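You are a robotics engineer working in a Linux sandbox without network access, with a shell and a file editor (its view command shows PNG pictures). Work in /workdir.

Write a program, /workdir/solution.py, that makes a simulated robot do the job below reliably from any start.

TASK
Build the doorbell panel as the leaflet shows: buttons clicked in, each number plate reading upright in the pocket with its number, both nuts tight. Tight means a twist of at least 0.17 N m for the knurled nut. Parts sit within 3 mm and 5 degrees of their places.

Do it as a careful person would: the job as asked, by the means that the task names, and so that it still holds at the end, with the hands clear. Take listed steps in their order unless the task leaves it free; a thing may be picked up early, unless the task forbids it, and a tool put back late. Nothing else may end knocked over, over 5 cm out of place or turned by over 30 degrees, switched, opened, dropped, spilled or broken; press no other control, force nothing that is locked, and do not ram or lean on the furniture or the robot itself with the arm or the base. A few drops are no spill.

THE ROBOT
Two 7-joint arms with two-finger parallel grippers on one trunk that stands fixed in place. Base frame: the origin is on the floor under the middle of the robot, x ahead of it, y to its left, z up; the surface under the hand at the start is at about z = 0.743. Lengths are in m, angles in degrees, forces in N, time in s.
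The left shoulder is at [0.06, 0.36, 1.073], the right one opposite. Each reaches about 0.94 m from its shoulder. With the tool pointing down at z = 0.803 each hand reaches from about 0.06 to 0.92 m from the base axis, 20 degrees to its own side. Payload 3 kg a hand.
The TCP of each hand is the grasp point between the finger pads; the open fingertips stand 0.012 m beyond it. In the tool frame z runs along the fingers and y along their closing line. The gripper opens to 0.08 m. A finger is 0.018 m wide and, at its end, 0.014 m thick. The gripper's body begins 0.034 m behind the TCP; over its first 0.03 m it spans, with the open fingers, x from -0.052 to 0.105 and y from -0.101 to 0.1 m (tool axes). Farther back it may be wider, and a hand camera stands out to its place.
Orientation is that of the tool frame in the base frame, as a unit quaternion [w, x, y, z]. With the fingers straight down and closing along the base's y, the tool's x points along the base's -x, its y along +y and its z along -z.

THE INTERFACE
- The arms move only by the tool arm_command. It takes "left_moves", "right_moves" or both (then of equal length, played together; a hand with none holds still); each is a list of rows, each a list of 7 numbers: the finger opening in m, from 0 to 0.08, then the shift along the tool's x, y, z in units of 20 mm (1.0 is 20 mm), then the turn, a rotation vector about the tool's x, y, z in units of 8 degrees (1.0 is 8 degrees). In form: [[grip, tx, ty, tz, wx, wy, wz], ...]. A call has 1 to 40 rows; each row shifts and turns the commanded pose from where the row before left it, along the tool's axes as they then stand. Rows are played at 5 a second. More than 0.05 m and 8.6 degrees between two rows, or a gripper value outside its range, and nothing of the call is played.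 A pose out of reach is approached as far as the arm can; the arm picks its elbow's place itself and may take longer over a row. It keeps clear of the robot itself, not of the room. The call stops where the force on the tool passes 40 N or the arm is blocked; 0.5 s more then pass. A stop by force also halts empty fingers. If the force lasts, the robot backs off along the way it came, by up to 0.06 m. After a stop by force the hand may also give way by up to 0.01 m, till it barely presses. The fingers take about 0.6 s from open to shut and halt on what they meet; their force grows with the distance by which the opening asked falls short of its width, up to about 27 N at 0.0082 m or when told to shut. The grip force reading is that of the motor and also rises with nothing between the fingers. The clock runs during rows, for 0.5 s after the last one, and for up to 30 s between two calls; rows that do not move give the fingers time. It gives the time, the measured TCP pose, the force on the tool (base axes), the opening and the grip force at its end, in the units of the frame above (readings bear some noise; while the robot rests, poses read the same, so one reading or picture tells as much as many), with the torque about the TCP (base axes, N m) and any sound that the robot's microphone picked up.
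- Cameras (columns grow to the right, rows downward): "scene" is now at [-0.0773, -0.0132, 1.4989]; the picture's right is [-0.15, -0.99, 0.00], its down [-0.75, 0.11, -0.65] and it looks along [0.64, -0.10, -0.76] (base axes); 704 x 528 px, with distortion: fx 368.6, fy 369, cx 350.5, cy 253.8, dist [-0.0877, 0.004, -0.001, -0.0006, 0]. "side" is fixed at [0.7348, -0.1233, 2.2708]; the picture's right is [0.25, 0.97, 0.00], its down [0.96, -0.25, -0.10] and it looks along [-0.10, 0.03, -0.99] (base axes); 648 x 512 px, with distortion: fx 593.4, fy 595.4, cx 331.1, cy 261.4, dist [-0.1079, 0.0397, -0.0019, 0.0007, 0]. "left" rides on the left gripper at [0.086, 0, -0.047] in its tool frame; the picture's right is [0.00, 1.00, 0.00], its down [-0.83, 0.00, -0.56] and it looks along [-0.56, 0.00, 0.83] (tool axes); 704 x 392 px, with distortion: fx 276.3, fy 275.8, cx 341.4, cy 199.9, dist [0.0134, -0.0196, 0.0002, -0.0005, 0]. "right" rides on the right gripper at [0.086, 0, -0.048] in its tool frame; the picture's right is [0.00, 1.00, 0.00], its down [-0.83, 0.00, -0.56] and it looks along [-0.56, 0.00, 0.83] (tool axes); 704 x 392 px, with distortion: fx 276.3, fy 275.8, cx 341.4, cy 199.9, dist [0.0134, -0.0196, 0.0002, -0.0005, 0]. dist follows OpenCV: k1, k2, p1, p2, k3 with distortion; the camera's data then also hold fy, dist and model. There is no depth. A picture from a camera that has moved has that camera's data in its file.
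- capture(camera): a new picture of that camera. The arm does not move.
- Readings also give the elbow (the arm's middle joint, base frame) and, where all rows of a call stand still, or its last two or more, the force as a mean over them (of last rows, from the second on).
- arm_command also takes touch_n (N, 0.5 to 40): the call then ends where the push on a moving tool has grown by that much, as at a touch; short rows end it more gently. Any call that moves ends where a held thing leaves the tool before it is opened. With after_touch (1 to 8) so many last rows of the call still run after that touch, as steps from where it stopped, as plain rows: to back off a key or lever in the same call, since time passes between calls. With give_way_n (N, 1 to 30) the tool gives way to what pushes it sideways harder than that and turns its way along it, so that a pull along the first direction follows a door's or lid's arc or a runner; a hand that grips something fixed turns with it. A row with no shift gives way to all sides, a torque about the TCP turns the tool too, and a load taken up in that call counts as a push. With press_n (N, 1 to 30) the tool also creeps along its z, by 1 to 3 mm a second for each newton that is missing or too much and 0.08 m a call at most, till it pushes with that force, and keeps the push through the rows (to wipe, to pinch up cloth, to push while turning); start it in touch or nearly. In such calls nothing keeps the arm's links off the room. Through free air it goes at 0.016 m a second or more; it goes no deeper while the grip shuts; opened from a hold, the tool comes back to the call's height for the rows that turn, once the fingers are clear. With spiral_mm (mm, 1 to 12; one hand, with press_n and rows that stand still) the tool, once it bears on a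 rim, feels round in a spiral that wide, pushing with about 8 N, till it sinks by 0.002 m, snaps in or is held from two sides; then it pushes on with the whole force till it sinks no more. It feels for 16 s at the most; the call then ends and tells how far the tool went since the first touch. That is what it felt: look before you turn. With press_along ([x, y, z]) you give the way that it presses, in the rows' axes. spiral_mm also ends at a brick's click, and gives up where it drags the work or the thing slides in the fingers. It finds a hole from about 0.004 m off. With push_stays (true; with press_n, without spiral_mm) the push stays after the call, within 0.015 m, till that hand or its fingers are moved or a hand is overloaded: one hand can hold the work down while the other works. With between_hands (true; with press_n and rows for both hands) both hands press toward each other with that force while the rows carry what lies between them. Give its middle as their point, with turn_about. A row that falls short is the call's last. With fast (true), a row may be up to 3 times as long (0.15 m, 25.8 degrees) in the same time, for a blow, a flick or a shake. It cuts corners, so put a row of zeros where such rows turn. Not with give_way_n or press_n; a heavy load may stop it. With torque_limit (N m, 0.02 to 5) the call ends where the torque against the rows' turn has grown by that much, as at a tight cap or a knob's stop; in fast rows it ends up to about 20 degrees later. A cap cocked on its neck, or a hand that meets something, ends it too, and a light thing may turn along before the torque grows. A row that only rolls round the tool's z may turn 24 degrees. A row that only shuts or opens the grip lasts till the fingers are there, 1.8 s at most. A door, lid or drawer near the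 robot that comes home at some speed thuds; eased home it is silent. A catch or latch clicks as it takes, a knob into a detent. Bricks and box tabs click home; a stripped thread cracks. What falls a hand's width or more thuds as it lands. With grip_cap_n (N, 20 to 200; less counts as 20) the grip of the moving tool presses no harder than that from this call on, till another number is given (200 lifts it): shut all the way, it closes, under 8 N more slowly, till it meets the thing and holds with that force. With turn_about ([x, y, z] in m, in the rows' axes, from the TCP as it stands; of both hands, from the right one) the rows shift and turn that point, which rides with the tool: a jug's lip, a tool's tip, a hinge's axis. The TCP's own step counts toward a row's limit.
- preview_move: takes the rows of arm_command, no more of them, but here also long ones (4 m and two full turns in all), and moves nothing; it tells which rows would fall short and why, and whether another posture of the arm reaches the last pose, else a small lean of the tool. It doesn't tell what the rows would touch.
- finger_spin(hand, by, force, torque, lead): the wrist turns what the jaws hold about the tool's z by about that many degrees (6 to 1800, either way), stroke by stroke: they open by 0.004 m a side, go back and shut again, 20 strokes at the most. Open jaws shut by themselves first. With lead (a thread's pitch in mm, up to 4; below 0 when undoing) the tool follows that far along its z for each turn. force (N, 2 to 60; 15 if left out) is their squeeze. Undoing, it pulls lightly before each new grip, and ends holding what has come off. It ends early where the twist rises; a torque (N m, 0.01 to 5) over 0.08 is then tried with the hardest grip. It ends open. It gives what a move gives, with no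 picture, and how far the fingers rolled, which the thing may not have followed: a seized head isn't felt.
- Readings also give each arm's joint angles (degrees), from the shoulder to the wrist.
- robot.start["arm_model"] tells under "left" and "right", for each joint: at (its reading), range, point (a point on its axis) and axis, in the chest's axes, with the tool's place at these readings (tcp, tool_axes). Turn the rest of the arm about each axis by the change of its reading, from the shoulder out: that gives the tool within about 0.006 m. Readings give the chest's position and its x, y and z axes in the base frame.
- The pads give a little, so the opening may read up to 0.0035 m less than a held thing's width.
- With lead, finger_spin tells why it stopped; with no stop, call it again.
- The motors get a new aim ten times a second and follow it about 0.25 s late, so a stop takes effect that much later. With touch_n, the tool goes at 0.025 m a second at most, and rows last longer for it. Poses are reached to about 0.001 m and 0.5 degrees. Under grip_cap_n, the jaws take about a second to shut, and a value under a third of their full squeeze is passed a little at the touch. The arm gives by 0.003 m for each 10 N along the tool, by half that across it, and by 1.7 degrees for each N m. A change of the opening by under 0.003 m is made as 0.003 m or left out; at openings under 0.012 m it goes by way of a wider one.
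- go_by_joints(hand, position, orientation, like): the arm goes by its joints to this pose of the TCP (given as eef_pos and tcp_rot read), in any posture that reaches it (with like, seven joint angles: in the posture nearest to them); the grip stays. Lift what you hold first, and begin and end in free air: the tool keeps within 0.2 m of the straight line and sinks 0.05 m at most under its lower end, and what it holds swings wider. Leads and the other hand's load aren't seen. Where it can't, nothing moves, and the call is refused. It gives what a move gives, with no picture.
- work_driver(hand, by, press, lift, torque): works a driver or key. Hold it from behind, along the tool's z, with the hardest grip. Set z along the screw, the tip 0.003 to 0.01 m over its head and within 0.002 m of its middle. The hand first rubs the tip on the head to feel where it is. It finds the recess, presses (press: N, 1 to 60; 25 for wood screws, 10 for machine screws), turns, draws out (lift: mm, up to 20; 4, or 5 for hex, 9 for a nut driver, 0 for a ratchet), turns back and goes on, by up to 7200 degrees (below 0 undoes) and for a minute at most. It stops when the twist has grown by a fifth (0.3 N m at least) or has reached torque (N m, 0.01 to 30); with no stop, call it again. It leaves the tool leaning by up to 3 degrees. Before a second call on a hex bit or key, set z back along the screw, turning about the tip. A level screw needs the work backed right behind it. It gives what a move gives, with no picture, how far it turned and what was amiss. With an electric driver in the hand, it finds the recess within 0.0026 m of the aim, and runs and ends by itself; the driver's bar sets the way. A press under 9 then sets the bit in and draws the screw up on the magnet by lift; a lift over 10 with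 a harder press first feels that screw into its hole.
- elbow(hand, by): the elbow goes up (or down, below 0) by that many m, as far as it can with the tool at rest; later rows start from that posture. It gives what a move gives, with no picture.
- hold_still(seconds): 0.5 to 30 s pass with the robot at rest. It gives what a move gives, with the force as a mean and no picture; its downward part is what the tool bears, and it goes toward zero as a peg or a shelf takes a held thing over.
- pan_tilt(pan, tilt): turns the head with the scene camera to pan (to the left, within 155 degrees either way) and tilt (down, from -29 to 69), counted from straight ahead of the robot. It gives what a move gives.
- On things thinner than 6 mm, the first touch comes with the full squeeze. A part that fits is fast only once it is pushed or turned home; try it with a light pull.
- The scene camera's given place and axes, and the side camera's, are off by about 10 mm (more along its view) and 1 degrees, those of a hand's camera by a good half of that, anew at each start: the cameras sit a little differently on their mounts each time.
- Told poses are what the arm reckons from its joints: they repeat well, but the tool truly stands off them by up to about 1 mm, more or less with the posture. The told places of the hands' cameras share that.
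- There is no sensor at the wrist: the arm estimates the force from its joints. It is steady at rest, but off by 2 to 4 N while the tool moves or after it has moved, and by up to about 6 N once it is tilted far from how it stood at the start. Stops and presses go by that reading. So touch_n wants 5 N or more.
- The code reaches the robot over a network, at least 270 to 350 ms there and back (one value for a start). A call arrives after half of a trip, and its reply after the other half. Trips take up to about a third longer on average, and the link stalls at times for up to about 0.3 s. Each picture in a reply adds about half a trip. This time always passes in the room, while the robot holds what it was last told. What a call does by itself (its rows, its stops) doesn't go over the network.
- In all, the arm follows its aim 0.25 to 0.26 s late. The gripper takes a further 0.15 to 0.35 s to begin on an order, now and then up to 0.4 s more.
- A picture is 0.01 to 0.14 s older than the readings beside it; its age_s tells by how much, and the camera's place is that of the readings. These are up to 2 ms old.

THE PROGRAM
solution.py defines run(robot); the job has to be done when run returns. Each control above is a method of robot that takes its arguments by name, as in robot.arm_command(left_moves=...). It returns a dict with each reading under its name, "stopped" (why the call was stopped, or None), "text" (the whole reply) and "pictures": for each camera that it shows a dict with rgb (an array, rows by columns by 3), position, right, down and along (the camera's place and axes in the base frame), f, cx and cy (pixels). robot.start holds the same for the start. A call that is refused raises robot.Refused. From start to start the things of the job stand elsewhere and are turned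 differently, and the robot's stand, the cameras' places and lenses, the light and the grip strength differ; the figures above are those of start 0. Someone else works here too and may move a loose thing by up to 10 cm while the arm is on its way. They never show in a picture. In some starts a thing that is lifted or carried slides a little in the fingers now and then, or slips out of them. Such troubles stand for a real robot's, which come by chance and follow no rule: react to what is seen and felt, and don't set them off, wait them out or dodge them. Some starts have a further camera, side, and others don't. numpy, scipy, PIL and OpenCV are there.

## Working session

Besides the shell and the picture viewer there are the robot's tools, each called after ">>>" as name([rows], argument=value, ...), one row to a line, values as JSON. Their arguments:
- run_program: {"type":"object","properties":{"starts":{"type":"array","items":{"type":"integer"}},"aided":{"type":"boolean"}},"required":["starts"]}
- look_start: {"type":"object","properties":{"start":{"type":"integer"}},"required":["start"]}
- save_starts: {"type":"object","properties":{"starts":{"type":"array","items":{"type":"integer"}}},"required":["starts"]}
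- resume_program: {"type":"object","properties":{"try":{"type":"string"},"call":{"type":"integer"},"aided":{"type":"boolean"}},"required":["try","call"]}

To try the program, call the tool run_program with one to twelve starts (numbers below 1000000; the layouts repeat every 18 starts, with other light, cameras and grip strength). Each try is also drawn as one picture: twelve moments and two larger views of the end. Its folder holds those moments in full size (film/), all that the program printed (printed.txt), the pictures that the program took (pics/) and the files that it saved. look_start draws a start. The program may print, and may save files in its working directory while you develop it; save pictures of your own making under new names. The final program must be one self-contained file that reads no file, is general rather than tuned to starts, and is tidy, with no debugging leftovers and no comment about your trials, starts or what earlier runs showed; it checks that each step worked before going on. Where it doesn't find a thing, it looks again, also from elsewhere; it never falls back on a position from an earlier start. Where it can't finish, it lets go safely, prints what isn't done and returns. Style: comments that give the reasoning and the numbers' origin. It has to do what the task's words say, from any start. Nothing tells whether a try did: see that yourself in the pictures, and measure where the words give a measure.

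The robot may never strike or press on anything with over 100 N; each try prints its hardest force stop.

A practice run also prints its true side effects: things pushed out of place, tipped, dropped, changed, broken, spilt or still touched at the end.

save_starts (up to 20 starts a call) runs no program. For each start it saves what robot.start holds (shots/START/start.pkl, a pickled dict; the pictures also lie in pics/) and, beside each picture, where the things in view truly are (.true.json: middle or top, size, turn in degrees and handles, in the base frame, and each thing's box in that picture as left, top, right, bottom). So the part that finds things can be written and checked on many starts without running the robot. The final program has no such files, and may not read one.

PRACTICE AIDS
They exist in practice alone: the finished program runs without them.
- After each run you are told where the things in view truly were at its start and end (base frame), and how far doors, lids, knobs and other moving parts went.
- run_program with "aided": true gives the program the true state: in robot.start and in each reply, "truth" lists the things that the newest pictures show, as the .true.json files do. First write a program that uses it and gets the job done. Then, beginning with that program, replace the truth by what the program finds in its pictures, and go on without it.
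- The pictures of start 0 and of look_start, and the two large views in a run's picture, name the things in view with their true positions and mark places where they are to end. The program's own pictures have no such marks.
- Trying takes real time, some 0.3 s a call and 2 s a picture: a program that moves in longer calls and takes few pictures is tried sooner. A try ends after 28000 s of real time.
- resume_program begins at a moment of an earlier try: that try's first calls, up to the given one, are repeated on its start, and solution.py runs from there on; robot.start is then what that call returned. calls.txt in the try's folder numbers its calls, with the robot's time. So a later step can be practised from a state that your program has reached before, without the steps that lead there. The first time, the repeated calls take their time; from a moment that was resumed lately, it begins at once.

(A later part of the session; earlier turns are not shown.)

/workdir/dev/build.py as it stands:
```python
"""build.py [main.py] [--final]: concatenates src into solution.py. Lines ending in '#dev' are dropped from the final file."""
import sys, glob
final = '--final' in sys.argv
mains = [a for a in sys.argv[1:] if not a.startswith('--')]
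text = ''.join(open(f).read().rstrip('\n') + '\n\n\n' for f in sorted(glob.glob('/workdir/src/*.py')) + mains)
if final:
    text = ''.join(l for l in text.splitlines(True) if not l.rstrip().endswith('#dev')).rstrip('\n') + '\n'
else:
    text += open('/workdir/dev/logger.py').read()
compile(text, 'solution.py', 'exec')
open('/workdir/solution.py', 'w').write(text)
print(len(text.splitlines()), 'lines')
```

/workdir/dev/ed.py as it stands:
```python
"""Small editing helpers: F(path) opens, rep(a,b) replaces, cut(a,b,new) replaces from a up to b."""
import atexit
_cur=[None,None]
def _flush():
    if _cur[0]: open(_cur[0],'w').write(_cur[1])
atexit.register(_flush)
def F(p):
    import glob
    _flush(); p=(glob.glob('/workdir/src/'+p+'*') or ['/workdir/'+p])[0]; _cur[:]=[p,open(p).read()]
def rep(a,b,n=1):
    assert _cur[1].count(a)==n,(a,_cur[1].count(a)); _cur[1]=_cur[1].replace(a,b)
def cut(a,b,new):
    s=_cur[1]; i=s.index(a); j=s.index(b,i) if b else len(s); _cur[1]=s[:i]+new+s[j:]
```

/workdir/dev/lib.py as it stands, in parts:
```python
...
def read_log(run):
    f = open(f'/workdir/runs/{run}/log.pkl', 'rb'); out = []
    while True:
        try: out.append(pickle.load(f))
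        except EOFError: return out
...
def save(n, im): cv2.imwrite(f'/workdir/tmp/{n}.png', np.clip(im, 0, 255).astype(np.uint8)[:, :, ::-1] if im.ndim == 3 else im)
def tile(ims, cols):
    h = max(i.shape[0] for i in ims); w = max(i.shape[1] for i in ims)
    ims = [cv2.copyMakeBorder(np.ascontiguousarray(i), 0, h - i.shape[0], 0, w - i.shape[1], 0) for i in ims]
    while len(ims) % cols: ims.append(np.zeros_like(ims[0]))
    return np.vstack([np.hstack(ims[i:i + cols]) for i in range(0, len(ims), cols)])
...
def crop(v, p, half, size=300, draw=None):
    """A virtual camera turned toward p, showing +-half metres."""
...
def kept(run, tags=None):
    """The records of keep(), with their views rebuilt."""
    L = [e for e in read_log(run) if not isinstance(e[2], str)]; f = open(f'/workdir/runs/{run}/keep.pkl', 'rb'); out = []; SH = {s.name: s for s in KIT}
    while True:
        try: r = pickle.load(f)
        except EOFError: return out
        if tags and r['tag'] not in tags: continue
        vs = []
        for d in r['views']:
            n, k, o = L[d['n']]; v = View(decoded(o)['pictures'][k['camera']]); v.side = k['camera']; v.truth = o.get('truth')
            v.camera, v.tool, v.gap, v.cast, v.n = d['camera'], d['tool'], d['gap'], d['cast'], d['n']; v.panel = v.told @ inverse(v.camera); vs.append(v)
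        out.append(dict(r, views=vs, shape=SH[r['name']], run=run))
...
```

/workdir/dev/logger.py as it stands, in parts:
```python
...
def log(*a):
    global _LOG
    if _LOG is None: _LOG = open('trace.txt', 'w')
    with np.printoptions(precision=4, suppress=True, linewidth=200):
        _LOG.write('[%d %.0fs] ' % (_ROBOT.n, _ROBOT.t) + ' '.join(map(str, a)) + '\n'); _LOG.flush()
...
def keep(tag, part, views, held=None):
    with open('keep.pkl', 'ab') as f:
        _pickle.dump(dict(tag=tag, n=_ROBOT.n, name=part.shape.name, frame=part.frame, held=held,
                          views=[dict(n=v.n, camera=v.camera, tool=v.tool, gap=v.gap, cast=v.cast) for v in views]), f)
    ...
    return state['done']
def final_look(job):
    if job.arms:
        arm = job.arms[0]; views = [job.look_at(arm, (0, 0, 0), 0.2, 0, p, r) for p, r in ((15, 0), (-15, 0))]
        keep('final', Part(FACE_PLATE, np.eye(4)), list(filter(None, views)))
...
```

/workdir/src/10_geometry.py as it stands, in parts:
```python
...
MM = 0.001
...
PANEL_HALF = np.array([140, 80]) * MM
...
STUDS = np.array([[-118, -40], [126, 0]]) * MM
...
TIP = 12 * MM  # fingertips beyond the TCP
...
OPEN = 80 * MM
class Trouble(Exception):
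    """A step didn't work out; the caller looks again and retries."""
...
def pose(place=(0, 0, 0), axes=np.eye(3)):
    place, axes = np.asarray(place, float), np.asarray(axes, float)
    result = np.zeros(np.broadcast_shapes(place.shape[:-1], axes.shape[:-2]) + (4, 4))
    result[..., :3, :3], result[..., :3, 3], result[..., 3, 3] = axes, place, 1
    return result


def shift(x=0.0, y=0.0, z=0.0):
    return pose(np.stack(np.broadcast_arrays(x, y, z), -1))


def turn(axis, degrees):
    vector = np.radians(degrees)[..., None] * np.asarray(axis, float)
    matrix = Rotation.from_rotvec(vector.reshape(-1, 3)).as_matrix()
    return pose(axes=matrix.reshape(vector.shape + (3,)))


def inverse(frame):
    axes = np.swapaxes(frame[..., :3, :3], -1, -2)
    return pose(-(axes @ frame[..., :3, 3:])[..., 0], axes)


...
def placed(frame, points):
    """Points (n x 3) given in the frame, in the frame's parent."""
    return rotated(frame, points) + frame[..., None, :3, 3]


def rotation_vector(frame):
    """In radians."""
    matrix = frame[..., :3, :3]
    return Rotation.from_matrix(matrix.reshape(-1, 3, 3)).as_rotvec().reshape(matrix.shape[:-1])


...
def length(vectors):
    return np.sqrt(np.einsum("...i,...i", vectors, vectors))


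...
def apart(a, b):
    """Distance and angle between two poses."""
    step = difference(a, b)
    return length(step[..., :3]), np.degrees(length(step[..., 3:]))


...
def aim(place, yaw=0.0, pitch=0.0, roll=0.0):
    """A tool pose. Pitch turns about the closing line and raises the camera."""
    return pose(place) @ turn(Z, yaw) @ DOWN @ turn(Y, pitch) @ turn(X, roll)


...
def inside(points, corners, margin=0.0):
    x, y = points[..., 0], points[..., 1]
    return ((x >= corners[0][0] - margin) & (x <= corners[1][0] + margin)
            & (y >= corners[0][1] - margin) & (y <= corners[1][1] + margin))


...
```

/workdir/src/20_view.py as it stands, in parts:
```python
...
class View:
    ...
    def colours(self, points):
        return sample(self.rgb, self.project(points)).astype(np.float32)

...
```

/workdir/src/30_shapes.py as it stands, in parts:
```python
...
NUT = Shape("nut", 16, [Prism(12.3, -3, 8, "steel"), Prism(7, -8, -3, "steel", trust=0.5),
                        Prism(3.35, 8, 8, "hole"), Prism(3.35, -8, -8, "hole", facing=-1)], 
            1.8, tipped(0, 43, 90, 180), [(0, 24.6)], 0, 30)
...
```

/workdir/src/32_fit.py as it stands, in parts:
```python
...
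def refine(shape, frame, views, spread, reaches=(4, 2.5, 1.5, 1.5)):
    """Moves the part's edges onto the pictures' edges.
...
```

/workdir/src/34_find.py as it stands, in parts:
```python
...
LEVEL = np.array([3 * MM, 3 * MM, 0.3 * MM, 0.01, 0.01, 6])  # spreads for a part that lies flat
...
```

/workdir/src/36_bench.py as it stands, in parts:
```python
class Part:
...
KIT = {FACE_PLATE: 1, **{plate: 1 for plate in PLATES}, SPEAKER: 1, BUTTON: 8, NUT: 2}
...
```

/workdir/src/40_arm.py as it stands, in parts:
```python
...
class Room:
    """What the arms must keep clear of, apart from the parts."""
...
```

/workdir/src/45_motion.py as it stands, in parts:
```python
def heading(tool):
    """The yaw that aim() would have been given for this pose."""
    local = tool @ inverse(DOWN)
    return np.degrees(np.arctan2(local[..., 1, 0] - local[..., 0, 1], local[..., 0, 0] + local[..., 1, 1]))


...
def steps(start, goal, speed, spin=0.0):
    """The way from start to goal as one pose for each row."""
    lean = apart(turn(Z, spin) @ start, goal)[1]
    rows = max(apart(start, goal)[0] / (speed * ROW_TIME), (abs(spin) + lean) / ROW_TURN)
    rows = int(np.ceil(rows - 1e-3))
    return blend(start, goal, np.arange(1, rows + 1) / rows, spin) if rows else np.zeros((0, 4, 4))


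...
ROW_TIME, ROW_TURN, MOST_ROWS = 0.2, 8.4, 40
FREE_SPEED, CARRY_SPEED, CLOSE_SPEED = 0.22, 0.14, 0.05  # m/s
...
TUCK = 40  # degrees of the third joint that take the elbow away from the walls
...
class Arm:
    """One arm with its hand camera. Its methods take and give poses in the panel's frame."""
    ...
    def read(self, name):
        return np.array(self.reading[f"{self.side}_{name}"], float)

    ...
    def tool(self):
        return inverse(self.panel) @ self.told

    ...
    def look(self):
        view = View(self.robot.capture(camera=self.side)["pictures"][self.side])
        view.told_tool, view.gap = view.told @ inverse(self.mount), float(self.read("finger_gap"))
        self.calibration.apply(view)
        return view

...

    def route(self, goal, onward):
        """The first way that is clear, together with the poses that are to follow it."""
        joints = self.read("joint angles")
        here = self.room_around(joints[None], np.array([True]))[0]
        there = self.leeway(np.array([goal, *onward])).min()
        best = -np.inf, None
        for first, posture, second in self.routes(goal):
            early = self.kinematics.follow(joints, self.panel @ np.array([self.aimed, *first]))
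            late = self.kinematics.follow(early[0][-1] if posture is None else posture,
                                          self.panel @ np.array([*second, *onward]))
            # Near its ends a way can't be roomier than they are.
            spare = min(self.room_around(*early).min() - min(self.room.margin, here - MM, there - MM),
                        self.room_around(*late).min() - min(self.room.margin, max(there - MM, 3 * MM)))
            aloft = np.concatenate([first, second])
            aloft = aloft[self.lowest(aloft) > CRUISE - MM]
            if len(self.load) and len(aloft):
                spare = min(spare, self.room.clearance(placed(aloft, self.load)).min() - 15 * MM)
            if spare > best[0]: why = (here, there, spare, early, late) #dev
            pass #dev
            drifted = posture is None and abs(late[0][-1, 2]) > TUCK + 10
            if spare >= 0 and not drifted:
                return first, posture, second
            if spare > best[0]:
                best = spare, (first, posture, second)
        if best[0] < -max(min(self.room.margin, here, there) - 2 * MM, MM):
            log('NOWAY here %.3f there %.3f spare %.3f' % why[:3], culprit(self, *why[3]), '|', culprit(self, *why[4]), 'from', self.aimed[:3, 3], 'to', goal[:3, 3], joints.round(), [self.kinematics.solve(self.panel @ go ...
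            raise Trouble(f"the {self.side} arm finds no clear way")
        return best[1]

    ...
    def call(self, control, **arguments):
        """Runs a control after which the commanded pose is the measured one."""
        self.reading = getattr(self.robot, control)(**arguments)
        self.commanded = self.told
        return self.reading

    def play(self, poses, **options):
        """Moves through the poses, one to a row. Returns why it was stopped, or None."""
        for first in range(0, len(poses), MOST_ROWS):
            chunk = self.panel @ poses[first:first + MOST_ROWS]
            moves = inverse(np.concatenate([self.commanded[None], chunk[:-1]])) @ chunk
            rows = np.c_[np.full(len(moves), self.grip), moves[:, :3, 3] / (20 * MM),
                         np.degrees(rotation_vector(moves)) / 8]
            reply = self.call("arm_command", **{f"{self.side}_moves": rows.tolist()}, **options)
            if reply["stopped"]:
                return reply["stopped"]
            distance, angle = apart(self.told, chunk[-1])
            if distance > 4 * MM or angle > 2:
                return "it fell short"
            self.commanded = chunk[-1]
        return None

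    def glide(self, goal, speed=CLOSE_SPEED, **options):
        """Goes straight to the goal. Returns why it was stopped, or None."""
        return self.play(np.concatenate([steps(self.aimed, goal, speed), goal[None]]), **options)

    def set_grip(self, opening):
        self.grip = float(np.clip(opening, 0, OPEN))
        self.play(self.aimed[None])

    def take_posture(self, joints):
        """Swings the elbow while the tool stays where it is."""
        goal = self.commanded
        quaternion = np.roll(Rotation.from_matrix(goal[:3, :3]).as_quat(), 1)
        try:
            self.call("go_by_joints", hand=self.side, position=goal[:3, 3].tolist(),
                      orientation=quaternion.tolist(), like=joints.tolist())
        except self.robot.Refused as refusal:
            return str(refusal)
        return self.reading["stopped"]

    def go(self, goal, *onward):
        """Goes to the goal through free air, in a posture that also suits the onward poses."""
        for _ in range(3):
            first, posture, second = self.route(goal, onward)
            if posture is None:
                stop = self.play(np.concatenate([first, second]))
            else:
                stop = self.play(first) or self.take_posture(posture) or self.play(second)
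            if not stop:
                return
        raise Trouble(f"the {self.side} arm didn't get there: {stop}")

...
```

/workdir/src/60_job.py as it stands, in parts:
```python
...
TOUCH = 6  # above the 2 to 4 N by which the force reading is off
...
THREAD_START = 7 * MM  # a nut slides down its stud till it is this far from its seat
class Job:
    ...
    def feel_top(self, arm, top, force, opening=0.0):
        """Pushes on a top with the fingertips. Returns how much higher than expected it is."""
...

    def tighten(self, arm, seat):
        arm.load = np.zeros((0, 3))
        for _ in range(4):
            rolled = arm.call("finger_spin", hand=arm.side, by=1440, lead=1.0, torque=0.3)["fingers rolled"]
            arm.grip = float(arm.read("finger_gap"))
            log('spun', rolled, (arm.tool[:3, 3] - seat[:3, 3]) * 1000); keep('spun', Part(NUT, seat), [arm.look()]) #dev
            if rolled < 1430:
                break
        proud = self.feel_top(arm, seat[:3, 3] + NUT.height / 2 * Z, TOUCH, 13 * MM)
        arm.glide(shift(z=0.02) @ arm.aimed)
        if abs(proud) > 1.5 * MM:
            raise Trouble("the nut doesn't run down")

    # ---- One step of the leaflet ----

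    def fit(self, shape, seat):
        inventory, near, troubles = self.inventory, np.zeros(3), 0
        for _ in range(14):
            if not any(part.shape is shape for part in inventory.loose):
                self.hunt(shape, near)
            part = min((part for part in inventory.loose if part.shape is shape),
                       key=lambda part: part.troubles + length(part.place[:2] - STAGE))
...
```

```bash
cd /workdir && python3 - <<'E'
exec(open('/workdir/dev/ed.py').read())
F('45')
cut("    def play(self, poses","    def take_posture",'''    def play(self, poses, **options):
        """Moves through the poses, one to a row. Returns why it was stopped, or None."""
        for first in range(0, len(poses), MOST_ROWS - 1):
            # Rows are relative, so the first one makes up for what the last call was off by.
            chunk = np.array([self.told, self.commanded, *(self.panel @ poses[first:first + MOST_ROWS - 1])])
            moves = inverse(chunk[:-1]) @ chunk[1:]
            rows = np.c_[np.full(len(moves), self.grip), moves[:, :3, 3] / (20 * MM),
                         np.degrees(rotation_vector(moves)) / 8]
            reply = self.call("arm_command", **{f"{self.side}_moves": rows.tolist()}, **options)
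            if reply["stopped"]:
                return reply["stopped"]
            distance, angle = apart(self.told, chunk[-1])
            if distance > 6 * MM or angle > 2.5:
                return "it fell short"
            self.commanded = chunk[-1]
        return None

    def stay(self, rows, **options):
        """Plays rows that don't move the tool."""
        aimed = self.commanded
        reply = self.call("arm_command", **{f"{self.side}_moves": [[self.grip] + [0] * 6] * rows}, **options)
        if not options and not reply["stopped"]:
            self.commanded = aimed

    def glide(self, goal, speed=CLOSE_SPEED, **options):
        """Goes straight to the goal. Returns why it was stopped, or None."""
        return self.play(np.concatenate([steps(self.aimed, goal, speed), goal[None]]), **options)

    def set_grip(self, opening):
        self.grip = float(np.clip(opening, 0, OPEN))
        self.stay(1)

''')
rep("            pass #dev\n","")
rep("    def route(self, goal, onward):","    def route(self, goal, onward, drift):")
rep("abs(late[0][-1, 2]) > TUCK + 10","abs(late[0][-1, 2]) > drift")
rep('''        for _ in range(3):
            first, posture, second = self.route(goal, onward)
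''','''        # The elbow is put back up once it has drifted, since the calibration holds best there.
        for drift in (30 if onward else TUCK + 15, 90, 90):
            first, posture, second = self.route(goal, onward, drift)
''')
E
cat > /tmp/a.py <<'E'
exec(open('/workdir/dev/lib.py').read())
import collections
D=collections.defaultdict(list)
for run in sys.argv[1:]:
  for r in kept(run,('inspect',)):
    if not r['views']: continue
    v=r['views'][-1]; T=[t for t in (v.truth or []) if 'centre' in t]
    if not T: continue
    c=placed(inverse(v.panel),[t['centre'] for t in T])-r['frame'][:3,3]; c=c[np.argmin(length(c))]
    if length(c)<.015: D[run,v.side,r['name'].split()[0]].append(c*1000)
for k,v in D.items(): print(k,len(v),np.mean(v,0).round(1),np.std(v,0).round(1))
E
python3 /tmp/a.py 020_start{4,1,7,12}
```

```text
('020_start4', 'right', 'speaker') 1 [-0.3 -0.2  0.7] [0. 0. 0.]
('020_start4', 'left', 'button') 6 [ 0.7 -0.9 -3.8] [0.2 0.3 0.2]
('020_start4', 'left', 'plate') 2 [-1.6 -0.5 -3.2] [0.2 0.8 0.1]
('020_start4', 'right', 'plate') 7 [-0.1 -0.4  0.5] [0.3 0.3 0.2]
('020_start4', 'left', 'face') 1 [ 0.1 -0.6 -3.9] [0. 0. 0.]
('020_start1', 'right', 'speaker') 3 [ 0.4 -0.3  6. ] [1.8 0.8 0.3]
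('020_start1', 'left', 'button') 7 [ 3.  -0.1 -4.9] [1.4 0.7 0.5]
('020_start1', 'right', 'button') 1 [-0.4 -1.9  6.4] [0. 0. 0.]
('020_start1', 'right', 'plate') 9 [-0.1 -0.2  6.2] [0.7 0.4 0.1]
('020_start1', 'left', 'face') 1 [ 4.2 -1.6 -5.9] [0. 0. 0.]
('020_start7', 'right', 'speaker') 1 [-4.4  0.3 -1.7] [0. 0. 0.]
('020_start7', 'left', 'button') 6 [3.  0.7 2. ] [0.5 0.5 0.3]
('020_start7', 'right', 'plate') 11 [-3.7  0.2 -1.9] [0.3 1.5 0.7]
('020_start7', 'left', 'face') 1 [3.1 2.1 2.1] [0. 0. 0.]
('020_start12', 'right', 'speaker') 1 [ 3.8 -3.2 -1.5] [0. 0. 0.]
('020_start12', 'left', 'button') 7 [ 8.2 -4.3  1.5] [0.6 1.1 0.5]
('020_start12', 'right', 'plate') 9 [ 2.6 -4.3 -1.6] [0.7 0.6 0.2]
('020_start12', 'left', 'plate') 1 [ 3.1 -8.7 -0.6] [0. 0. 0.]
('020_start12', 'left', 'face') 1 [ 8.2 -5.2  1. ] [0. 0. 0.]
```

```bash
cd /workdir && python3 - <<'E'
exec(open('/workdir/dev/ed.py').read())
F('dev/lib.py')
rep("v.panel = v.told @ inverse(v.camera)","v.panel = P[v.side]")
rep("out = []; SH = {s.name: s for s in KIT}\n","out = []; SH = {s.name: s for s in KIT}\n    P = {a['side']: a['panel'] for a in pickle.load(open(glob.glob(f'/workdir/runs/{run}/state_*.pkl')[0], 'rb'))['arms']}\n")
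E
cp /tmp/a.py dev/t_acc.py; python3 dev/t_acc.py 020_start{4,1,7,12}
```

```text
('020_start4', 'right', 'speaker') 1 [-0.1  0.1  0.5] [0. 0. 0.]
('020_start4', 'left', 'button') 6 [ 0.5 -0.1  0.2] [0.2 0.2 0.1]
('020_start4', 'left', 'plate') 2 [-0.4 -0.2  0.7] [0.  0.5 0.2]
('020_start4', 'right', 'plate') 7 [ 0.2 -0.2  0.3] [0.3 0.2 0.2]
('020_start4', 'left', 'face') 1 [-0.4  0.4 -0.2] [0. 0. 0.]
('020_start1', 'right', 'speaker') 3 [ 0.3 -0.1 -0.4] [0.1 0.3 0.1]
('020_start1', 'left', 'button') 7 [ 0.2 -0.3 -0.2] [0.3 0.2 0.2]
('020_start1', 'right', 'button') 1 [0.4 0.1 0. ] [0. 0. 0.]
('020_start1', 'right', 'plate') 9 [ 0.   0.1 -0.4] [0.3 0.2 0.1]
('020_start1', 'left', 'face') 1 [ 0.6 -0.2 -1.4] [0. 0. 0.]
('020_start7', 'right', 'speaker') 1 [ 0.1 -0.6  0.4] [0. 0. 0.]
('020_start7', 'left', 'button') 6 [ 0.6  0.2 -1.6] [0.4 0.3 0.2]
('020_start7', 'right', 'plate') 11 [0.6 0.  0.2] [0.3 0.3 0.4]
('020_start7', 'left', 'face') 1 [ 0.4  0.9 -1.7] [0. 0. 0.]
('020_start12', 'right', 'speaker') 1 [-0.4 -0.4  0.1] [0. 0. 0.]
('020_start12', 'left', 'button') 7 [-0.8 -0.3  0.7] [0.3 0.3 0.1]
('020_start12', 'right', 'plate') 9 [-0.1 -0.2 -0.2] [0.2 0.2 0.2]
('020_start12', 'left', 'plate') 1 [-0.3  0.6 -0.1] [0. 0. 0.]
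('020_start12', 'left', 'face') 1 [-0.7 -0.3 -0.6] [0. 0. 0.]
```

```bash
cd /workdir && cat dev/m_nut.py && python3 - <<'E'
exec(open('/workdir/dev/ed.py').read())
F('60')
cut("    def tighten(self","    # ---- One step of the leaflet",'''    def tighten(self, arm, seat):
        arm.load = np.zeros((0, 3))
        top, facing, proud = seat[:3, 3] + NUT.height / 2 * Z, heading(arm.aimed), THREAD_START
        for _ in range(4):
            reply = arm.call("finger_spin", hand=arm.side, by=1800, lead=1.0, torque=0.3)
            arm.grip = float(arm.read("finger_gap"))
            log('spun', (arm.tool[:3, 3] - seat[:3, 3]) * 1000); keep('spun', Part(NUT, seat), [arm.look()]) #dev
            arm.go(aim(top + (TIP + 0.015) * Z, facing), aim(top + TIP * Z, facing))
            proud = self.feel_top(arm, top, TOUCH, 13 * MM)
            arm.glide(shift(z=4 * MM) @ arm.aimed)
            arm.set_grip(34 * MM)
            arm.glide(aim(seat[:3, 3] + (TIP + proud) * Z, facing), touch_n=TOUCH + 2)
            if proud < 1.5 * MM: twist_test(arm) #dev
        arm.glide(shift(z=0.03) @ arm.aimed)
        if abs(proud) > 1.5 * MM:
            raise Trouble("the nut doesn't run down")

''')
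F('dev/logger.py')
rep("def final_look(job):",'''def twist_test(arm):
    start = arm.aimed
    for limit in (0.2, 0.45):
        arm.set_grip(0); m0 = arm.read('moment')[2]
        stop = arm.play(start @ turn(Z, np.arange(1, 11) * 3.0), torque_limit=limit); m1 = arm.read('moment')[2]
        arm.stay(3); m2 = arm.read('moment')[2]; g = arm.read('finger_gap'); t = heading(arm.tool) - heading(start)
        arm.set_grip(0.034); arm.stay(2); log('TWIST', limit, 'turned %.1f' % t, m0, m1, m2, arm.read('moment')[2], g, stop)
        arm.glide(start)
def final_look(job):''')
E
python3 dev/build.py; echo "020_start12 18" > tmp/resume.txt; grep -E "^ *(508|509|510)\b" runs/020_start12/calls.txt | cut -c1-100
```

```text
def run(robot):
    s, left, right, truth = dev_setup(robot, '011_start4')
    a = right; a.grip = 0.036
    g = aim([*STUDS[1], .0245], 100)
    def twist(n=6):
        out = []
        for _ in range(n):
            a.reading = robot.hold_still(seconds=0.5); out.append(a.read('moment')[2])
        return np.array(out)
    a.glide(g); log('REST', twist(20))
    for k in range(1, 14):
        a.set_grip(0); a.look(); a.glide(g @ turn(Z, 15 * k)); lag = heading(a.tool) - heading(a.aimed); gap = a.read('finger_gap'); a.look(); t1 = twist()
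        a.set_grip(0.031); t2 = twist()
        log('TW', 15 * k, 'diff %.3f' % (t1.mean() - t2.mean()), 'lag %.2f %.2f' % (lag, heading(a.tool) - heading(a.aimed)), gap, t1, t2)
2043 lines
508 898.5 s arm_command
509 899.9 s arm_command
510 905.5 s arm_command
```

>>> resume_program(try="020_start12", call=509, aided=true)

```text
start 12: the program ran to its end; ended at 1821 s after 284 calls; force stops 0; side effects: none; picture: runs/021_start12/film.png
truly, at the start (base frame, m): round speaker middle [0.396, -0.16, 0.766], turned 60.0 degrees; number plate middle [0.552, -0.428, 0.757], turned -142.0 degrees; number plate middle [0.619, -0.363, 0.766], turned -76.0 degrees; number plate middle [0.68, -0.256, 0.766], turned 76.0 degrees; number plate middle [0.601, -0.269, 0.766], turned -148.0 degrees; number plate middle [0.557, -0.16, 0.766], turned -175.0 degrees; number plate middle [0.711, -0.172, 0.766], turned -120.0 degrees; number plate middle [0.444, -0.355, 0.766], turned -150.0 degrees; number plate middle [0.49, -0.239, 0.766], turned -165.0 degrees; face plate middle [0.499, 0.342, 0.77], turned -92.0 degrees; bell button middle [0.732, 0.477, 0.768], turned -113.0 degrees; bell button middle [0.655, 0.364, 0.768], turned -126.0 degrees; bell button middle [0.666, 0.315, 0.768], turned -61.0 degrees; bell button middle [0.711, 0.246, 0.768], turned 96.0 degrees; bell button middle [0.692, 0.419, 0.768], turned -92.0 degrees; bell button middle [0.649, 0.414, 0.768], turned 163.0 degrees
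truly, at the end (base frame, m): round speaker middle [0.633, 0.122, 0.79], turned 79.0 degrees; number plate middle [0.649, 0.042, 0.79], turned -91.0 degrees; number plate middle [0.613, 0.043, 0.79], turned -91.0 degrees; number plate middle [0.577, 0.043, 0.79], turned -91.0 degrees; number plate middle [0.541, 0.044, 0.79], turned -91.0 degrees; number plate middle [0.647, -0.051, 0.79], turned -91.0 degrees; number plate middle [0.611, -0.05, 0.79], turned -91.0 degrees; number plate middle [0.575, -0.05, 0.79], turned -91.0 degrees; number plate middle [0.539, -0.049, 0.79], turned -91.0 degrees; face plate middle [0.595, 0.034, 0.8], turned -91.0 degrees; bell button middle [0.576, -0.012, 0.792], turned -160.0 degrees; bell button middle [0.578, 0.081, 0.792], turned -159.0 degrees; bell button middle [0.65, 0.079, 0.792], turned -92.0 degrees; bell button middle [0.614, 0.08, 0.792], turned 144.0 degrees; bell button middle [0.612, -0.013, 0.792], turned -127.0 degrees; bell button middle [0.542, 0.082, 0.792], turned 128.0 degrees
Stopped: the nut is nowhere to be seen. Not fitted: nut.
real 2527 cpu 32 sim 1821 calls 284
```

```bash
cd /workdir && grep -E "finger_spin|spun|top |TWIST|TROUBLE|spiral short|inserted|at grasp|STEP|inspect" runs/021_start12/trace.txt | sed -e "s/{'hand.*0.3}//" -e 's/the force on.*//' | cut -c1-220 | head -70
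```

```text
[0 0s] === STEP 18 nut
[5 911s] inspect nut 2 [ 337.  -186.9  -22.1] tilt 0 q 0.89 [(1.45, 0), (1.13, 43), (1.03, 43), (1.4, 6)]
[8 918s] at grasp [-0.6655  0.4801 -0.069 ] None
[21 943s] inspect nut 2 [  19.1 -170.4  -22.2] tilt 0 q 0.88 [(1.43, 0), (1.2, 43), (1.22, 43), (1.4, 6)]
[26 953s] at grasp [ 0.1903  0.3767 -0.018 ] None
[33 965s] inserted nut short -0.4 [0.2005 0.7161]
[35 1031s]     finger_spin  [0.5584, 0.1492, 0.8167] F [0.0, 0.5, 2.5] gap 0.0371 0.2 q [-26, 36, 47, 126, -45, 36, -194] | {'fingers rolled': '1130.0', 'strokes': '7'}
[35 1031s] spun [ 0.8146  0.8274 18.152 ]
[41 1045s] top 6 [ 0.2505 -0.3873  3.6525] None
[45 1125s]     finger_spin  [0.5575, 0.1495, 0.8127] F [0.4, 0.9, 2.7] gap 0.0384 0.0 q [-21, 34, 42, 126, -41, 34, -153] | {'fingers rolled': '1085.0', 'strokes': '8'}
[45 1125s] spun [ 0.5359 -0.0808 14.1523]
[51 1138s] top 6 [-0.291   1.0985  0.9527] None
[59 1152s] TWIST 0.2 turned -29.6 -0.02 0.29 0.16 0.04 0.0241 None
[65 1162s] TWIST 0.45 turned -29.8 0.16 0.19 0.06 -0.05 0.0238 None
[67 1216s]     finger_spin  [0.5572, 0.1499, 0.8123] F [-0.1, 0.3, 2.7] gap 0.0384 0.1 q [-5, 28, 26, 128, -26, 29, -66] | {'fingers rolled': '447.0', 'strokes': '6'}
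[67 1216s] spun [ 0.1437 -0.3914 13.7526]
[73 1227s] top 6 [-0.2618 -0.0012  0.8528] None
[81 1241s] TWIST 0.2 turned -29.5 -0.1 0.44 0.25 0.04 0.0238 None
[87 1253s] TWIST 0.45 turned -29.9 0.05 0.31 0.29 0.03 0.0238 None
[89 1319s]     finger_spin  [0.5573, 0.1502, 0.815] F [0.0, 0.4, 2.5] gap 0.0381 0.0 q [-19, 32, 39, 127, -38, 33, -132] | {'fingers rolled': '584.0', 'strokes': '8'}
[89 1319s] spun [-0.1569 -0.299  16.4528]
[95 1332s] top 6 [ 0.3407 -0.0852  1.0524] None
[103 1346s] TWIST 0.2 turned -24.4 0.07 -0.06 0.15 -0.03 0.0235 stopped in row 10 (left hand): the torque grew by the amount asked; the commanded pose is now the measured one
[109 1356s] TWIST 0.45 turned -29.6 0.14 0.34 0.29 0.07 0.0238 None
[111 1360s] === STEP 19 nut
[116 1369s] inspect nut 2 [ 462.6 -154.2  -31. ] tilt 0 q 0.76 [(1.24, 0), (0.97, 180), (0.82, 43), (1.17, 6)]
[119 1376s] at grasp [ 0.3759 -0.3824 -0.379 ] None
[126 1391s] inserted nut short -0.6 [-0.2269 -0.1247]
[128 1456s]     finger_spin  [0.5911, -0.0939, 0.8147] F [1.4, -0.3, -1.6] gap 0.0384 0.0 q [58, 36, -31, 116, 31, 37, 118] | {'fingers rolled': '1100.0', 'strokes': '7'}
[128 1456s] spun [-0.1658 -0.0337 16.1063]
[129 1456s] TROUBLE the right arm finds no clear way
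[134 1468s] inspect nut 2 [127.2   1.8   8. ] tilt 0 q 0.49 [(0.83, 180), (0.88, 0), (0.81, 43), (0.91, 2)]
[136 1473s] inspect nut 3 [127.9   1.9   8.3] tilt 0 q 0.55 [(0.97, 0), (0.85, 43), (0.92, 43), (0.77, 43), (0.77, 43), (0.98, 2)]
[138 1479s] inspect nut 4 [127.2   0.8  11.4] tilt 1 q 0.56 [(0.82, 0), (0.81, 180), (0.73, 43), (0.71, 43), (0.74, 43), (0.89, 1)]
[141 1484s] at grasp [-0.504   0.0404  0.3402] None
[148 1495s] inserted nut short -3.3 [ 0.0591 -0.6676]
[150 1561s]     finger_spin  [0.5918, -0.0912, 0.8137] F [0.1, 0.5, -1.3] gap 0.0364 0.0 q [54, 34, -27, 117, 29, 34, 119] | {'fingers rolled': '1090.0', 'strokes': '7'}
[150 1561s] spun [-2.8854  0.5853 15.1062]
[151 1561s] TROUBLE the right arm finds no clear way
[156 1574s] inspect nut 2 [123.5   2.    8.2] tilt 0 q 0.51 [(0.71, 180), (0.88, 0), (0.6, 90), (0.89, 1)]
[158 1578s] inspect nut 3 [124.2   0.9  11. ] tilt 16 q 0.55 [(0.79, 43), (0.77, 180), (0.77, 43), (0.77, 43), (0.69, 43), (0.88, 16)]
[160 1584s] inspect nut 4 [127.8   5.1  10.9] tilt 43 q 0.45 [(0.73, 180), (0.7, 0), (0.75, 43), (0.72, 43), (0.62, 43), (0.71, 37)]
[160 1584s] TROUBLE the nut isn't where it was
```

```bash
cd /workdir && cat > dev/t_shift.py <<'E'
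"""When did the panel move? Follows the true places of parts that lie on it."""
exec(open('/workdir/dev/lib.py').read())
for run in sys.argv[1:]:
    L=[e for e in read_log(run) if not isinstance(e[2],str)]; P=pickle.load(open(glob.glob(f'/workdir/runs/{run}/state_*.pkl')[0],'rb'))['arms'][0]['panel']; known=[]; out=[]
    for i,(n,k,o) in enumerate(L):
        T=[t for t in o.get('truth') or [] if 'centre' in t]
        if n!='capture' or not T: continue
        c=placed(inverse(P),[t['centre'] for t in T]); c=c[inside(c,[-PANEL_HALF,PANEL_HALF])&(c[:,2]<.0045)]; d=[]
        for p in c:
            j=np.argmin([length(p-q) for q in known]) if known else None
            if j is not None and length(p-known[j])<.012: d.append(p-known[j]); known[j]=p
            else: known.append(p)
        if len(d)>1 and length(np.median(d,0))>.00035: out.append('%d:%s'%(i,(np.median(d,0)[:2]*1000).round(1)))
    print(run,' '.join(out))
E
python3 dev/t_shift.py 020_start{4,1,7,12} 021_start12
```

```text
020_start4 163:[0.  0.5]
020_start1 217:[ 0.5 -0.1] 654:[-1.   0.1] 660:[ 1.  -0.1] 662:[2.1 0.8] 762:[-0.1 -1. ] 769:[3.2 0.7]
020_start7 326:[ 0.1 -2. ]
020_start12 
021_start12 149:[-2.  -0.1] 151:[-1. -0.]
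```

```bash
cd /workdir && grep NOWAY runs/021_start12/trace.txt | cut -c1-420; for r in runs/020_start{4,1,7,12} runs/016_start4; do echo $r $(grep -oE "gap 0.01[47][0-9]* [0-9.]+" $r/trace.txt | awk '{s+=$3;n++} END{print s/n}'); done; grep TW runs/019_start4/trace.txt | cut -c1-60
```

```text
[129 1456s] NOWAY here 0.041 there 0.045 spare -1.015 unreached at 2/27 [ 60.  32. -34. 116.  28.  40. 120.] | box15 0.045 row 2/3 sphere 19 at [0.11 0.   0.08] from [ 0.1258 -0.      0.0266] to [0.126  0.     0.0455] [ 58.  36. -31. 116.  31.  37. 118.] [array([ 27.,  28.,   0., 118.,   0.,  34., -61.]), array([ 66.,  37., -40., 116.,  36.,  41., -85.]), array([-13.,  37.,  40., 116., -36.,  41., -38.])] -110.461687
[151 1561s] NOWAY here 0.039 there 0.045 spare -1.015 unreached at 2/26 [ 56.  31. -30. 117.  26.  37. 121.] | box15 0.045 row 2/3 sphere 19 at [0.11 0.   0.08] from [0.1231 0.0006 0.0256] to [0.126  0.     0.0455] [ 54.  34. -27. 117.  29.  34. 119.] [array([ 27.,  28.,   0., 118.,   0.,  34., -52.]), array([ 66.,  37., -40., 116.,  36.,  41., -76.]), array([-13.,  37.,  40., 116., -36.,  41., -29.])] -110.143442379
runs/020_start4 23.2182
runs/020_start1 41.3471
runs/020_start7 30.1
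runs/020_start12 38.7338
runs/016_start4 18.3846
[38 570s] TW 15 diff 0.158 lag 0.29 -0.36 0.0232 [-0.08  0.0
[55 594s] TW 30 diff 0.235 lag -0.01 -0.01 0.0241 [ 0.15  0.
[72 617s] TW 45 diff 0.025 lag -0.12 -0.02 0.0235 [-0.18 -0.
[89 639s] TW 60 diff 0.108 lag 0.30 -0.31 0.0235 [0.13 0.34 
[106 662s] TW 75 diff -0.035 lag 0.11 0.00 0.0238 [ 0.03 -0.
[123 684s] TW 90 diff 0.155 lag 0.33 0.09 0.023 [ 0.12  0.01
[140 707s] TW 105 diff -0.005 lag 0.17 0.06 0.0241 [ 0.15  0
[157 730s] TW 120 diff -0.033 lag -0.01 -0.01 0.0232 [-0.19 
[174 751s] TW 135 diff 0.065 lag 0.30 0.08 0.0238 [ 0.01 -0.
[191 774s] TW 150 diff -0.052 lag -0.05 -0.05 0.0238 [-0.03 
[208 796s] TW 165 diff 0.140 lag 0.38 -0.28 0.0232 [ 0.06 -0
[225 818s] TW 180 diff 0.015 lag -0.18 -0.18 0.0238 [-0.07 -
[242 841s] TW 195 diff -0.007 lag 0.29 0.13 0.023 [ 0.05 -0.
```

```bash
cd /workdir && sed -e 's/F \[[^]]*\]//' -e 's/q \[[^]]*\]//' -e "s/'right_moves': //" runs/018_start4/trace.txt | grep -v "arm_command {1}" | cut -c1-190 | head -30
```

```text
[1 519s]     arm_command {4} [0.593, -0.011, 0.8112]  gap 0.0372 0.1  | 
[1 519s] AT yaw 79.94 cmd 80.0 M [-0.14 -0.09  0.08]  [126.0261   0.0925  24.7226]
[2 520s]     arm_command {2} [0.5928, -0.0108, 0.8114]  gap 0.0372 0.1  | 
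[2 520s] FREE yaw 77.83 cmd 78.0 M [-0.18  0.09 -0.16]  [125.8166  -0.0976  24.9225]
[3 522s]     arm_command {2} [0.5928, -0.0109, 0.8113]  gap 0.0372 0.0  | 
[3 522s] FREE yaw 76.04 cmd 76.0 M [-0.14 -0.03 -0.15]  [125.9165  -0.1024  24.8226]
[4 523s]     arm_command {2} [0.5929, -0.0109, 0.8113]  gap 0.0372 0.0  | 
[4 523s] FREE yaw 74.0 cmd 74.0 M [-0.02  0.08  0.  ]  [125.9214  -0.0025  24.8225]
[5 524s]     arm_command {2} [0.593, -0.0111, 0.8112]  gap 0.0372 0.1  | 
[5 524s] FREE yaw 71.87 cmd 72.0 M [-0.11  0.01  0.  ]  [126.126    0.0877  24.7227]
[6 526s] SHUT yaw 71.87 cmd 72.0 M [-0.09  0.09  0.11]  [126.0213  -0.0074  24.7226]
[8 528s]     arm_command {2} [0.5929, -0.0111, 0.8112]  gap 0.0241 23.8  | 
[8 528s] HELD yaw 71.23 cmd 71.0 M [-0.08 -0.17  0.16]  [126.1212  -0.0122  24.7227]
[9 529s]     arm_command {2} [0.5929, -0.0111, 0.8112]  gap 0.0241 24.5  | 
[9 529s] HELD yaw 70.24 cmd 70.0 M [-0.17 -0.03  0.04]  [126.1212  -0.0122  24.7227]
[10 530s]     arm_command {2} [0.5929, -0.0111, 0.8112]  gap 0.0241 23.6  | 
[10 530s] HELD yaw 69.41 cmd 69.0 M [-0.08  0.02  0.16]  [126.1212  -0.0122  24.7227]
[11 532s]     arm_command {2} [0.5929, -0.0111, 0.8112]  gap 0.0241 23.7  | 
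[11 532s] HELD yaw 68.27 cmd 68.0 M [-0.1  -0.01  0.11]  [126.1212  -0.0122  24.7227]
[12 533s]     arm_command {2} [0.5929, -0.0109, 0.8112]  gap 0.0241 24.2  | 
[12 533s] HELD yaw 66.14 cmd 66.0 M [-0.24 -0.23  0.06]  [125.9214  -0.0026  24.7225]
[13 534s]     arm_command {2} [0.593, -0.0109, 0.8111]  gap 0.0241 23.3  | 
[13 534s] HELD yaw 64.07 cmd 64.0 M [-0.2   0.08  0.08]  [125.9263   0.0973  24.6225]
[14 536s]     arm_command {2} [0.593, -0.011, 0.8111]  gap 0.0241 24.3  | 
[14 536s] HELD yaw 61.91 cmd 62.0 M [-0.21  0.04  0.12]  [126.0262   0.0925  24.6226]
[15 537s]     arm_command {2} [0.593, -0.011, 0.8111]  gap 0.0241 23.8  | 
[15 537s] HELD yaw 59.91 cmd 60.0 M [-0.07 -0.01  0.03]  [126.0262   0.0925  24.6226]
[16 538s]     arm_command {2} [0.5931, -0.0109, 0.8111]  gap 0.0238 23.6  | 
[16 538s] HELD yaw 55.9 cmd 56.0 M [ 0.02 -0.14 -0.1 ]  [125.9312   0.1972  24.6225]
[17 539s]     arm_command {2} [0.593, -0.0111, 0.8111]  gap 0.0235 23.6  | 
```

```bash
cd /workdir && cat dev/setup.py; tail -2 runs/017_start4/calls.txt; head -3 runs/019_start4/calls.txt; head -2 runs/018_start4/calls.txt; cat > dev/m_nut.py <<'E'
def run(robot):
    st = _pickle.load(open('/workdir/runs/011_start4/log.pkl', 'rb'))[2]; d = _pickle.load(open('/workdir/runs/011_start4/prep.pkl', 'rb'))
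    now = robot.hold_still(seconds=0.5); robot.start = st
    a = Arm(robot, 'right', Room(), d['cal']['right'][0]); a.calibration.values = d['cal']['right'][1]; a.reading = now; a.commanded = a.told
    a.grip = 0.036
    g = aim([*STUDS[1], .0225], 100); a.glide(g); keep('nut', Part(NUT, g), [a.look()])
    def trial(name, limit, step, total=72, shut=True, at=g, **more):
        a.glide(at)
        if shut: a.set_grip(0)
        n = int(total / abs(step))
        r = a.call('arm_command', right_moves=[[a.grip, 0, 0, 0, 0, 0, step / 8]] * n, torque_limit=limit, **more)
        log('TW', name, limit, step, 'turned %.0f' % (heading(a.tool) - heading(at)), a.read('moment')[2], a.read('finger_gap'), a.read('grasp_force'), bool(r['stopped']))
        a.set_grip(0.034); a.glide(g)
        if shut: keep('nut', Part(NUT, g), [a.look()])
        return bool(r['stopped'])
    for step in (4, 23):
        for limit in (0.03, 0.06, 0.1, 0.15):
            if not trial('free', limit, step, shut=False): break
    for step in (4, 23):
        for limit in (0.1, 0.14, 0.17, 0.2, 0.24, 0.3, 0.4):
            if not trial('held', limit, step): break
    for name, at in (('deep', shift(z=-0.004) @ g), ('shallow', shift(z=0.004) @ g), ('off', g @ shift(0.004))):
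        for limit in (0.14, 0.17, 0.2, 0.24, 0.3, 0.4):
            if not trial(name, limit, 8, 48, at=at, **({'turn_about': [-0.004, 0, 0]} if name == 'off' else {})): break
    for limit in (0.05, 0.08, 0.11, 0.14, 0.17, 0.2, 0.24):
        if not trial('undo', limit, -2, 40): break
E
python3 dev/build.py dev/m_nut.py
```

```text
import pickle
def dev_setup(robot, run=None):
    runs = ['010_start0'] + [f'011_start{s}' for s in (1, 2, 3, 4, 6, 7, 8, 9, 10, 11, 14, 16)] + ['009_start13']
    for r in runs:
        st = pickle.load(open(f'/workdir/runs/{r}/log.pkl', 'rb'))[2]
        if r == run or (run is None and np.allclose(st['left_eef_pos'], robot.start['left_eef_pos'], atol=2e-3)): break
    d = pickle.load(open(f'/workdir/runs/{r}/prep.pkl', 'rb'))
    room = Room(); room.margin = 0.012; now = robot.start; robot.start = st; arms = []
    for s in ('left', 'right'):
        P, v = d['cal'].get(s, d['cal']['right']); a = Arm(robot, s, room, P); a.calibration.values = np.r_[np.zeros(6), v[6:]]
        a.reading = now; a.commanded = a.told; arms.append(a)
    arms[0].other, arms[1].other = arms[1], arms[0]
    return int(r.split('start')[1]), arms[0], arms[1], d['truth']
212 517.4 s finger_spin
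213 517.7 s capture
1 2.7 s arm_command
2 5.3 s arm_command
3 5.7 s capture
1 2.7 s arm_command
2 5.3 s arm_command
2071 lines
```

>>> resume_program(try="017_start4", call=213, aided=true)

```text
start 4: the program ran to its end; ended at 851 s after 229 calls; force stops 4, the hardest at 57 N; side effects: none; picture: runs/022_start4/film.png
truly, at the start (base frame, m): round speaker middle [0.442, -0.099, 0.765], turned -174.0 degrees; number plate middle [0.65, -0.095, 0.765], turned 79.0 degrees; number plate middle [0.695, -0.269, 0.765], turned -170.0 degrees; number plate middle [0.721, -0.188, 0.765], turned 29.0 degrees; number plate middle [0.443, -0.182, 0.765], turned 23.0 degrees; number plate middle [0.506, -0.295, 0.765], turned -104.0 degrees; number plate middle [0.721, -0.073, 0.765], turned 162.0 degrees; number plate middle [0.449, -0.292, 0.765], turned 178.0 degrees; number plate middle [0.67, -0.361, 0.756], turned -46.0 degrees; face plate middle [0.466, 0.416, 0.769], turned -87.0 degrees; bell button middle [0.631, 0.436, 0.766], turned -112.0 degrees; bell button middle [0.688, 0.511, 0.766], turned -28.0 degrees; bell button middle [0.689, 0.396, 0.766], turned -48.0 degrees; bell button middle [0.572, 0.38, 0.766], turned 48.0 degrees; bell button middle [0.643, 0.471, 0.766], turned -120.0 degrees; bell button middle [0.571, 0.562, 0.766], turned 129.0 degrees
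truly, at the end (base frame, m): round speaker middle [0.619, 0.203, 0.789], turned -174.0 degrees; number plate middle [0.65, -0.095, 0.765], turned 79.0 degrees; number plate middle [0.695, -0.269, 0.765], turned -170.0 degrees; number plate middle [0.721, -0.188, 0.765], turned 29.0 degrees; number plate middle [0.443, -0.182, 0.765], turned 23.0 degrees; number plate middle [0.645, 0.031, 0.789], turned -87.0 degrees; number plate middle [0.721, -0.073, 0.765], turned 162.0 degrees; number plate middle [0.449, -0.292, 0.765], turned 178.0 degrees; number plate middle [0.67, -0.361, 0.756], turned -46.0 degrees; face plate middle [0.587, 0.113, 0.799], turned -87.0 degrees; bell button middle [0.639, 0.162, 0.791], turned -116.0 degrees; bell button middle [0.603, 0.161, 0.791], turned -30.0 degrees; bell button middle [0.607, 0.068, 0.79], turned -50.0 degrees; bell button middle [0.571, 0.066, 0.79], turned 48.0 degrees; bell button middle [0.643, 0.471, 0.766], turned -120.0 degrees; bell button middle [0.571, 0.562, 0.766], turned 129.0 degrees
real 807 cpu 2 sim 850 calls 229
```

```bash
cd /workdir && grep TW runs/022_start4/trace.txt | cut -d' ' -f4- | paste - - ; cat > /tmp/a.py <<'E'
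exec(open('/workdir/dev/lib.py').read())
import shutil; shutil.copy('runs/020_start4/state_0.pkl','runs/022_start4/')
K=kept('022_start4'); ph=[]
for r in K:
    v=r['views'][0]; fr=refine(NUT,pose([*STUDS[1],.0108]),[v],LEVEL); a=np.radians(np.arange(-50,50,.5)+10); 
    P=fr[:3,3]+np.stack([.0123*np.cos(a),.0123*np.sin(a),0*a],-1)+np.array([0,.002,.004,.006])[:,None,None]*Z; g=v.colours(P).mean((0,2)); g=(g-g.mean())*np.hanning(len(g))
    ph.append(np.degrees(np.angle((g*np.exp(24j*a)).sum()))/24)
print(np.round(ph,1))
save('a',tile([crop(r['views'][0],[*STUDS[1],.014],.028,300) for r in K[:2]+K[-2:]],4))
E
python3 /tmp/a.py
```

```text
free 0.03 4 turned -2 -0.14 0.0372 0.1 True	free 0.06 4 turned -5 0.09 0.0342 0.1 True
free 0.1 4 turned -72 -0.25 0.0342 0.0 False	free 0.03 23 turned -70 0.11 0.0342 0.1 False
held 0.1 4 turned -1 -0.45 0.0241 24.3 True	held 0.14 4 turned -2 -0.04 0.0241 23.9 True
held 0.17 4 turned -5 -0.16 0.0238 23.1 True	held 0.2 4 turned -12 -0.13 0.0235 24.2 True
held 0.24 4 turned -18 0.01 0.0235 24.1 True	held 0.3 4 turned -16 -0.24 0.0235 23.6 True
held 0.4 4 turned -72 0.03 0.0241 24.1 False	held 0.1 23 turned -0 -0.12 0.0235 24.2 True
held 0.14 23 turned -19 -0.03 0.0235 24.0 True	held 0.17 23 turned -23 0.15 0.0238 23.8 True
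held 0.2 23 turned -24 0.05 0.0235 24.3 True	held 0.24 23 turned -69 -0.01 0.0241 23.6 False
deep 0.14 8 turned -1 0.18 0.0244 23.7 True	deep 0.17 8 turned -7 0.1 0.0244 24.1 True
deep 0.2 8 turned -3 -0.2 0.0244 23.8 True	deep 0.24 8 turned -22 -0.12 0.0235 23.8 True
deep 0.3 8 turned -24 0.07 0.0238 24.0 True	deep 0.4 8 turned -48 -0.03 0.0241 24.3 False
shallow 0.14 8 turned -1 -0.1 0.0238 23.9 True	shallow 0.17 8 turned -4 -0.2 0.0241 23.7 True
shallow 0.2 8 turned -2 -0.03 0.0241 23.9 True	shallow 0.24 8 turned -23 -0.06 0.0232 23.5 True
shallow 0.3 8 turned -48 -0.05 0.0238 24.4 False	off 0.14 8 turned -2 -0.21 0.0241 24.4 True
off 0.17 8 turned -4 -0.04 0.0244 23.9 True	off 0.2 8 turned -1 -0.02 0.0244 23.8 True
off 0.24 8 turned -21 -0.3 0.0235 24.0 True	off 0.3 8 turned -48 0.03 0.0238 24.0 False
undo 0.05 -2 turned 1 0.15 0.0241 23.9 True	undo 0.08 -2 turned 4 0.16 0.0241 24.0 True
undo 0.11 -2 turned 0 0.03 0.0241 23.8 True	undo 0.14 -2 turned 14 0.21 0.0235 24.0 True
undo 0.17 -2 turned 17 -0.05 0.0235 24.2 True	undo 0.2 -2 turned 16 0.1 0.0235 24.4 True
undo 0.24 -2 turned 16 -0.07 0.0235 23.9 True	
[-2.  -6.7 -6.1 -2.1 -2.7 -6.7 -7.3 -5.9 -5.8 -5.9 -5.9  7.3  7.   6.7  5.1  7.   6.6  6.2  6.1  5.5  6.7  6.5  6.6  5.   4.   6.   4.   4.9  4.8  4.6  5.8  5.4  6.   6.6  6.7  6.8]
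```

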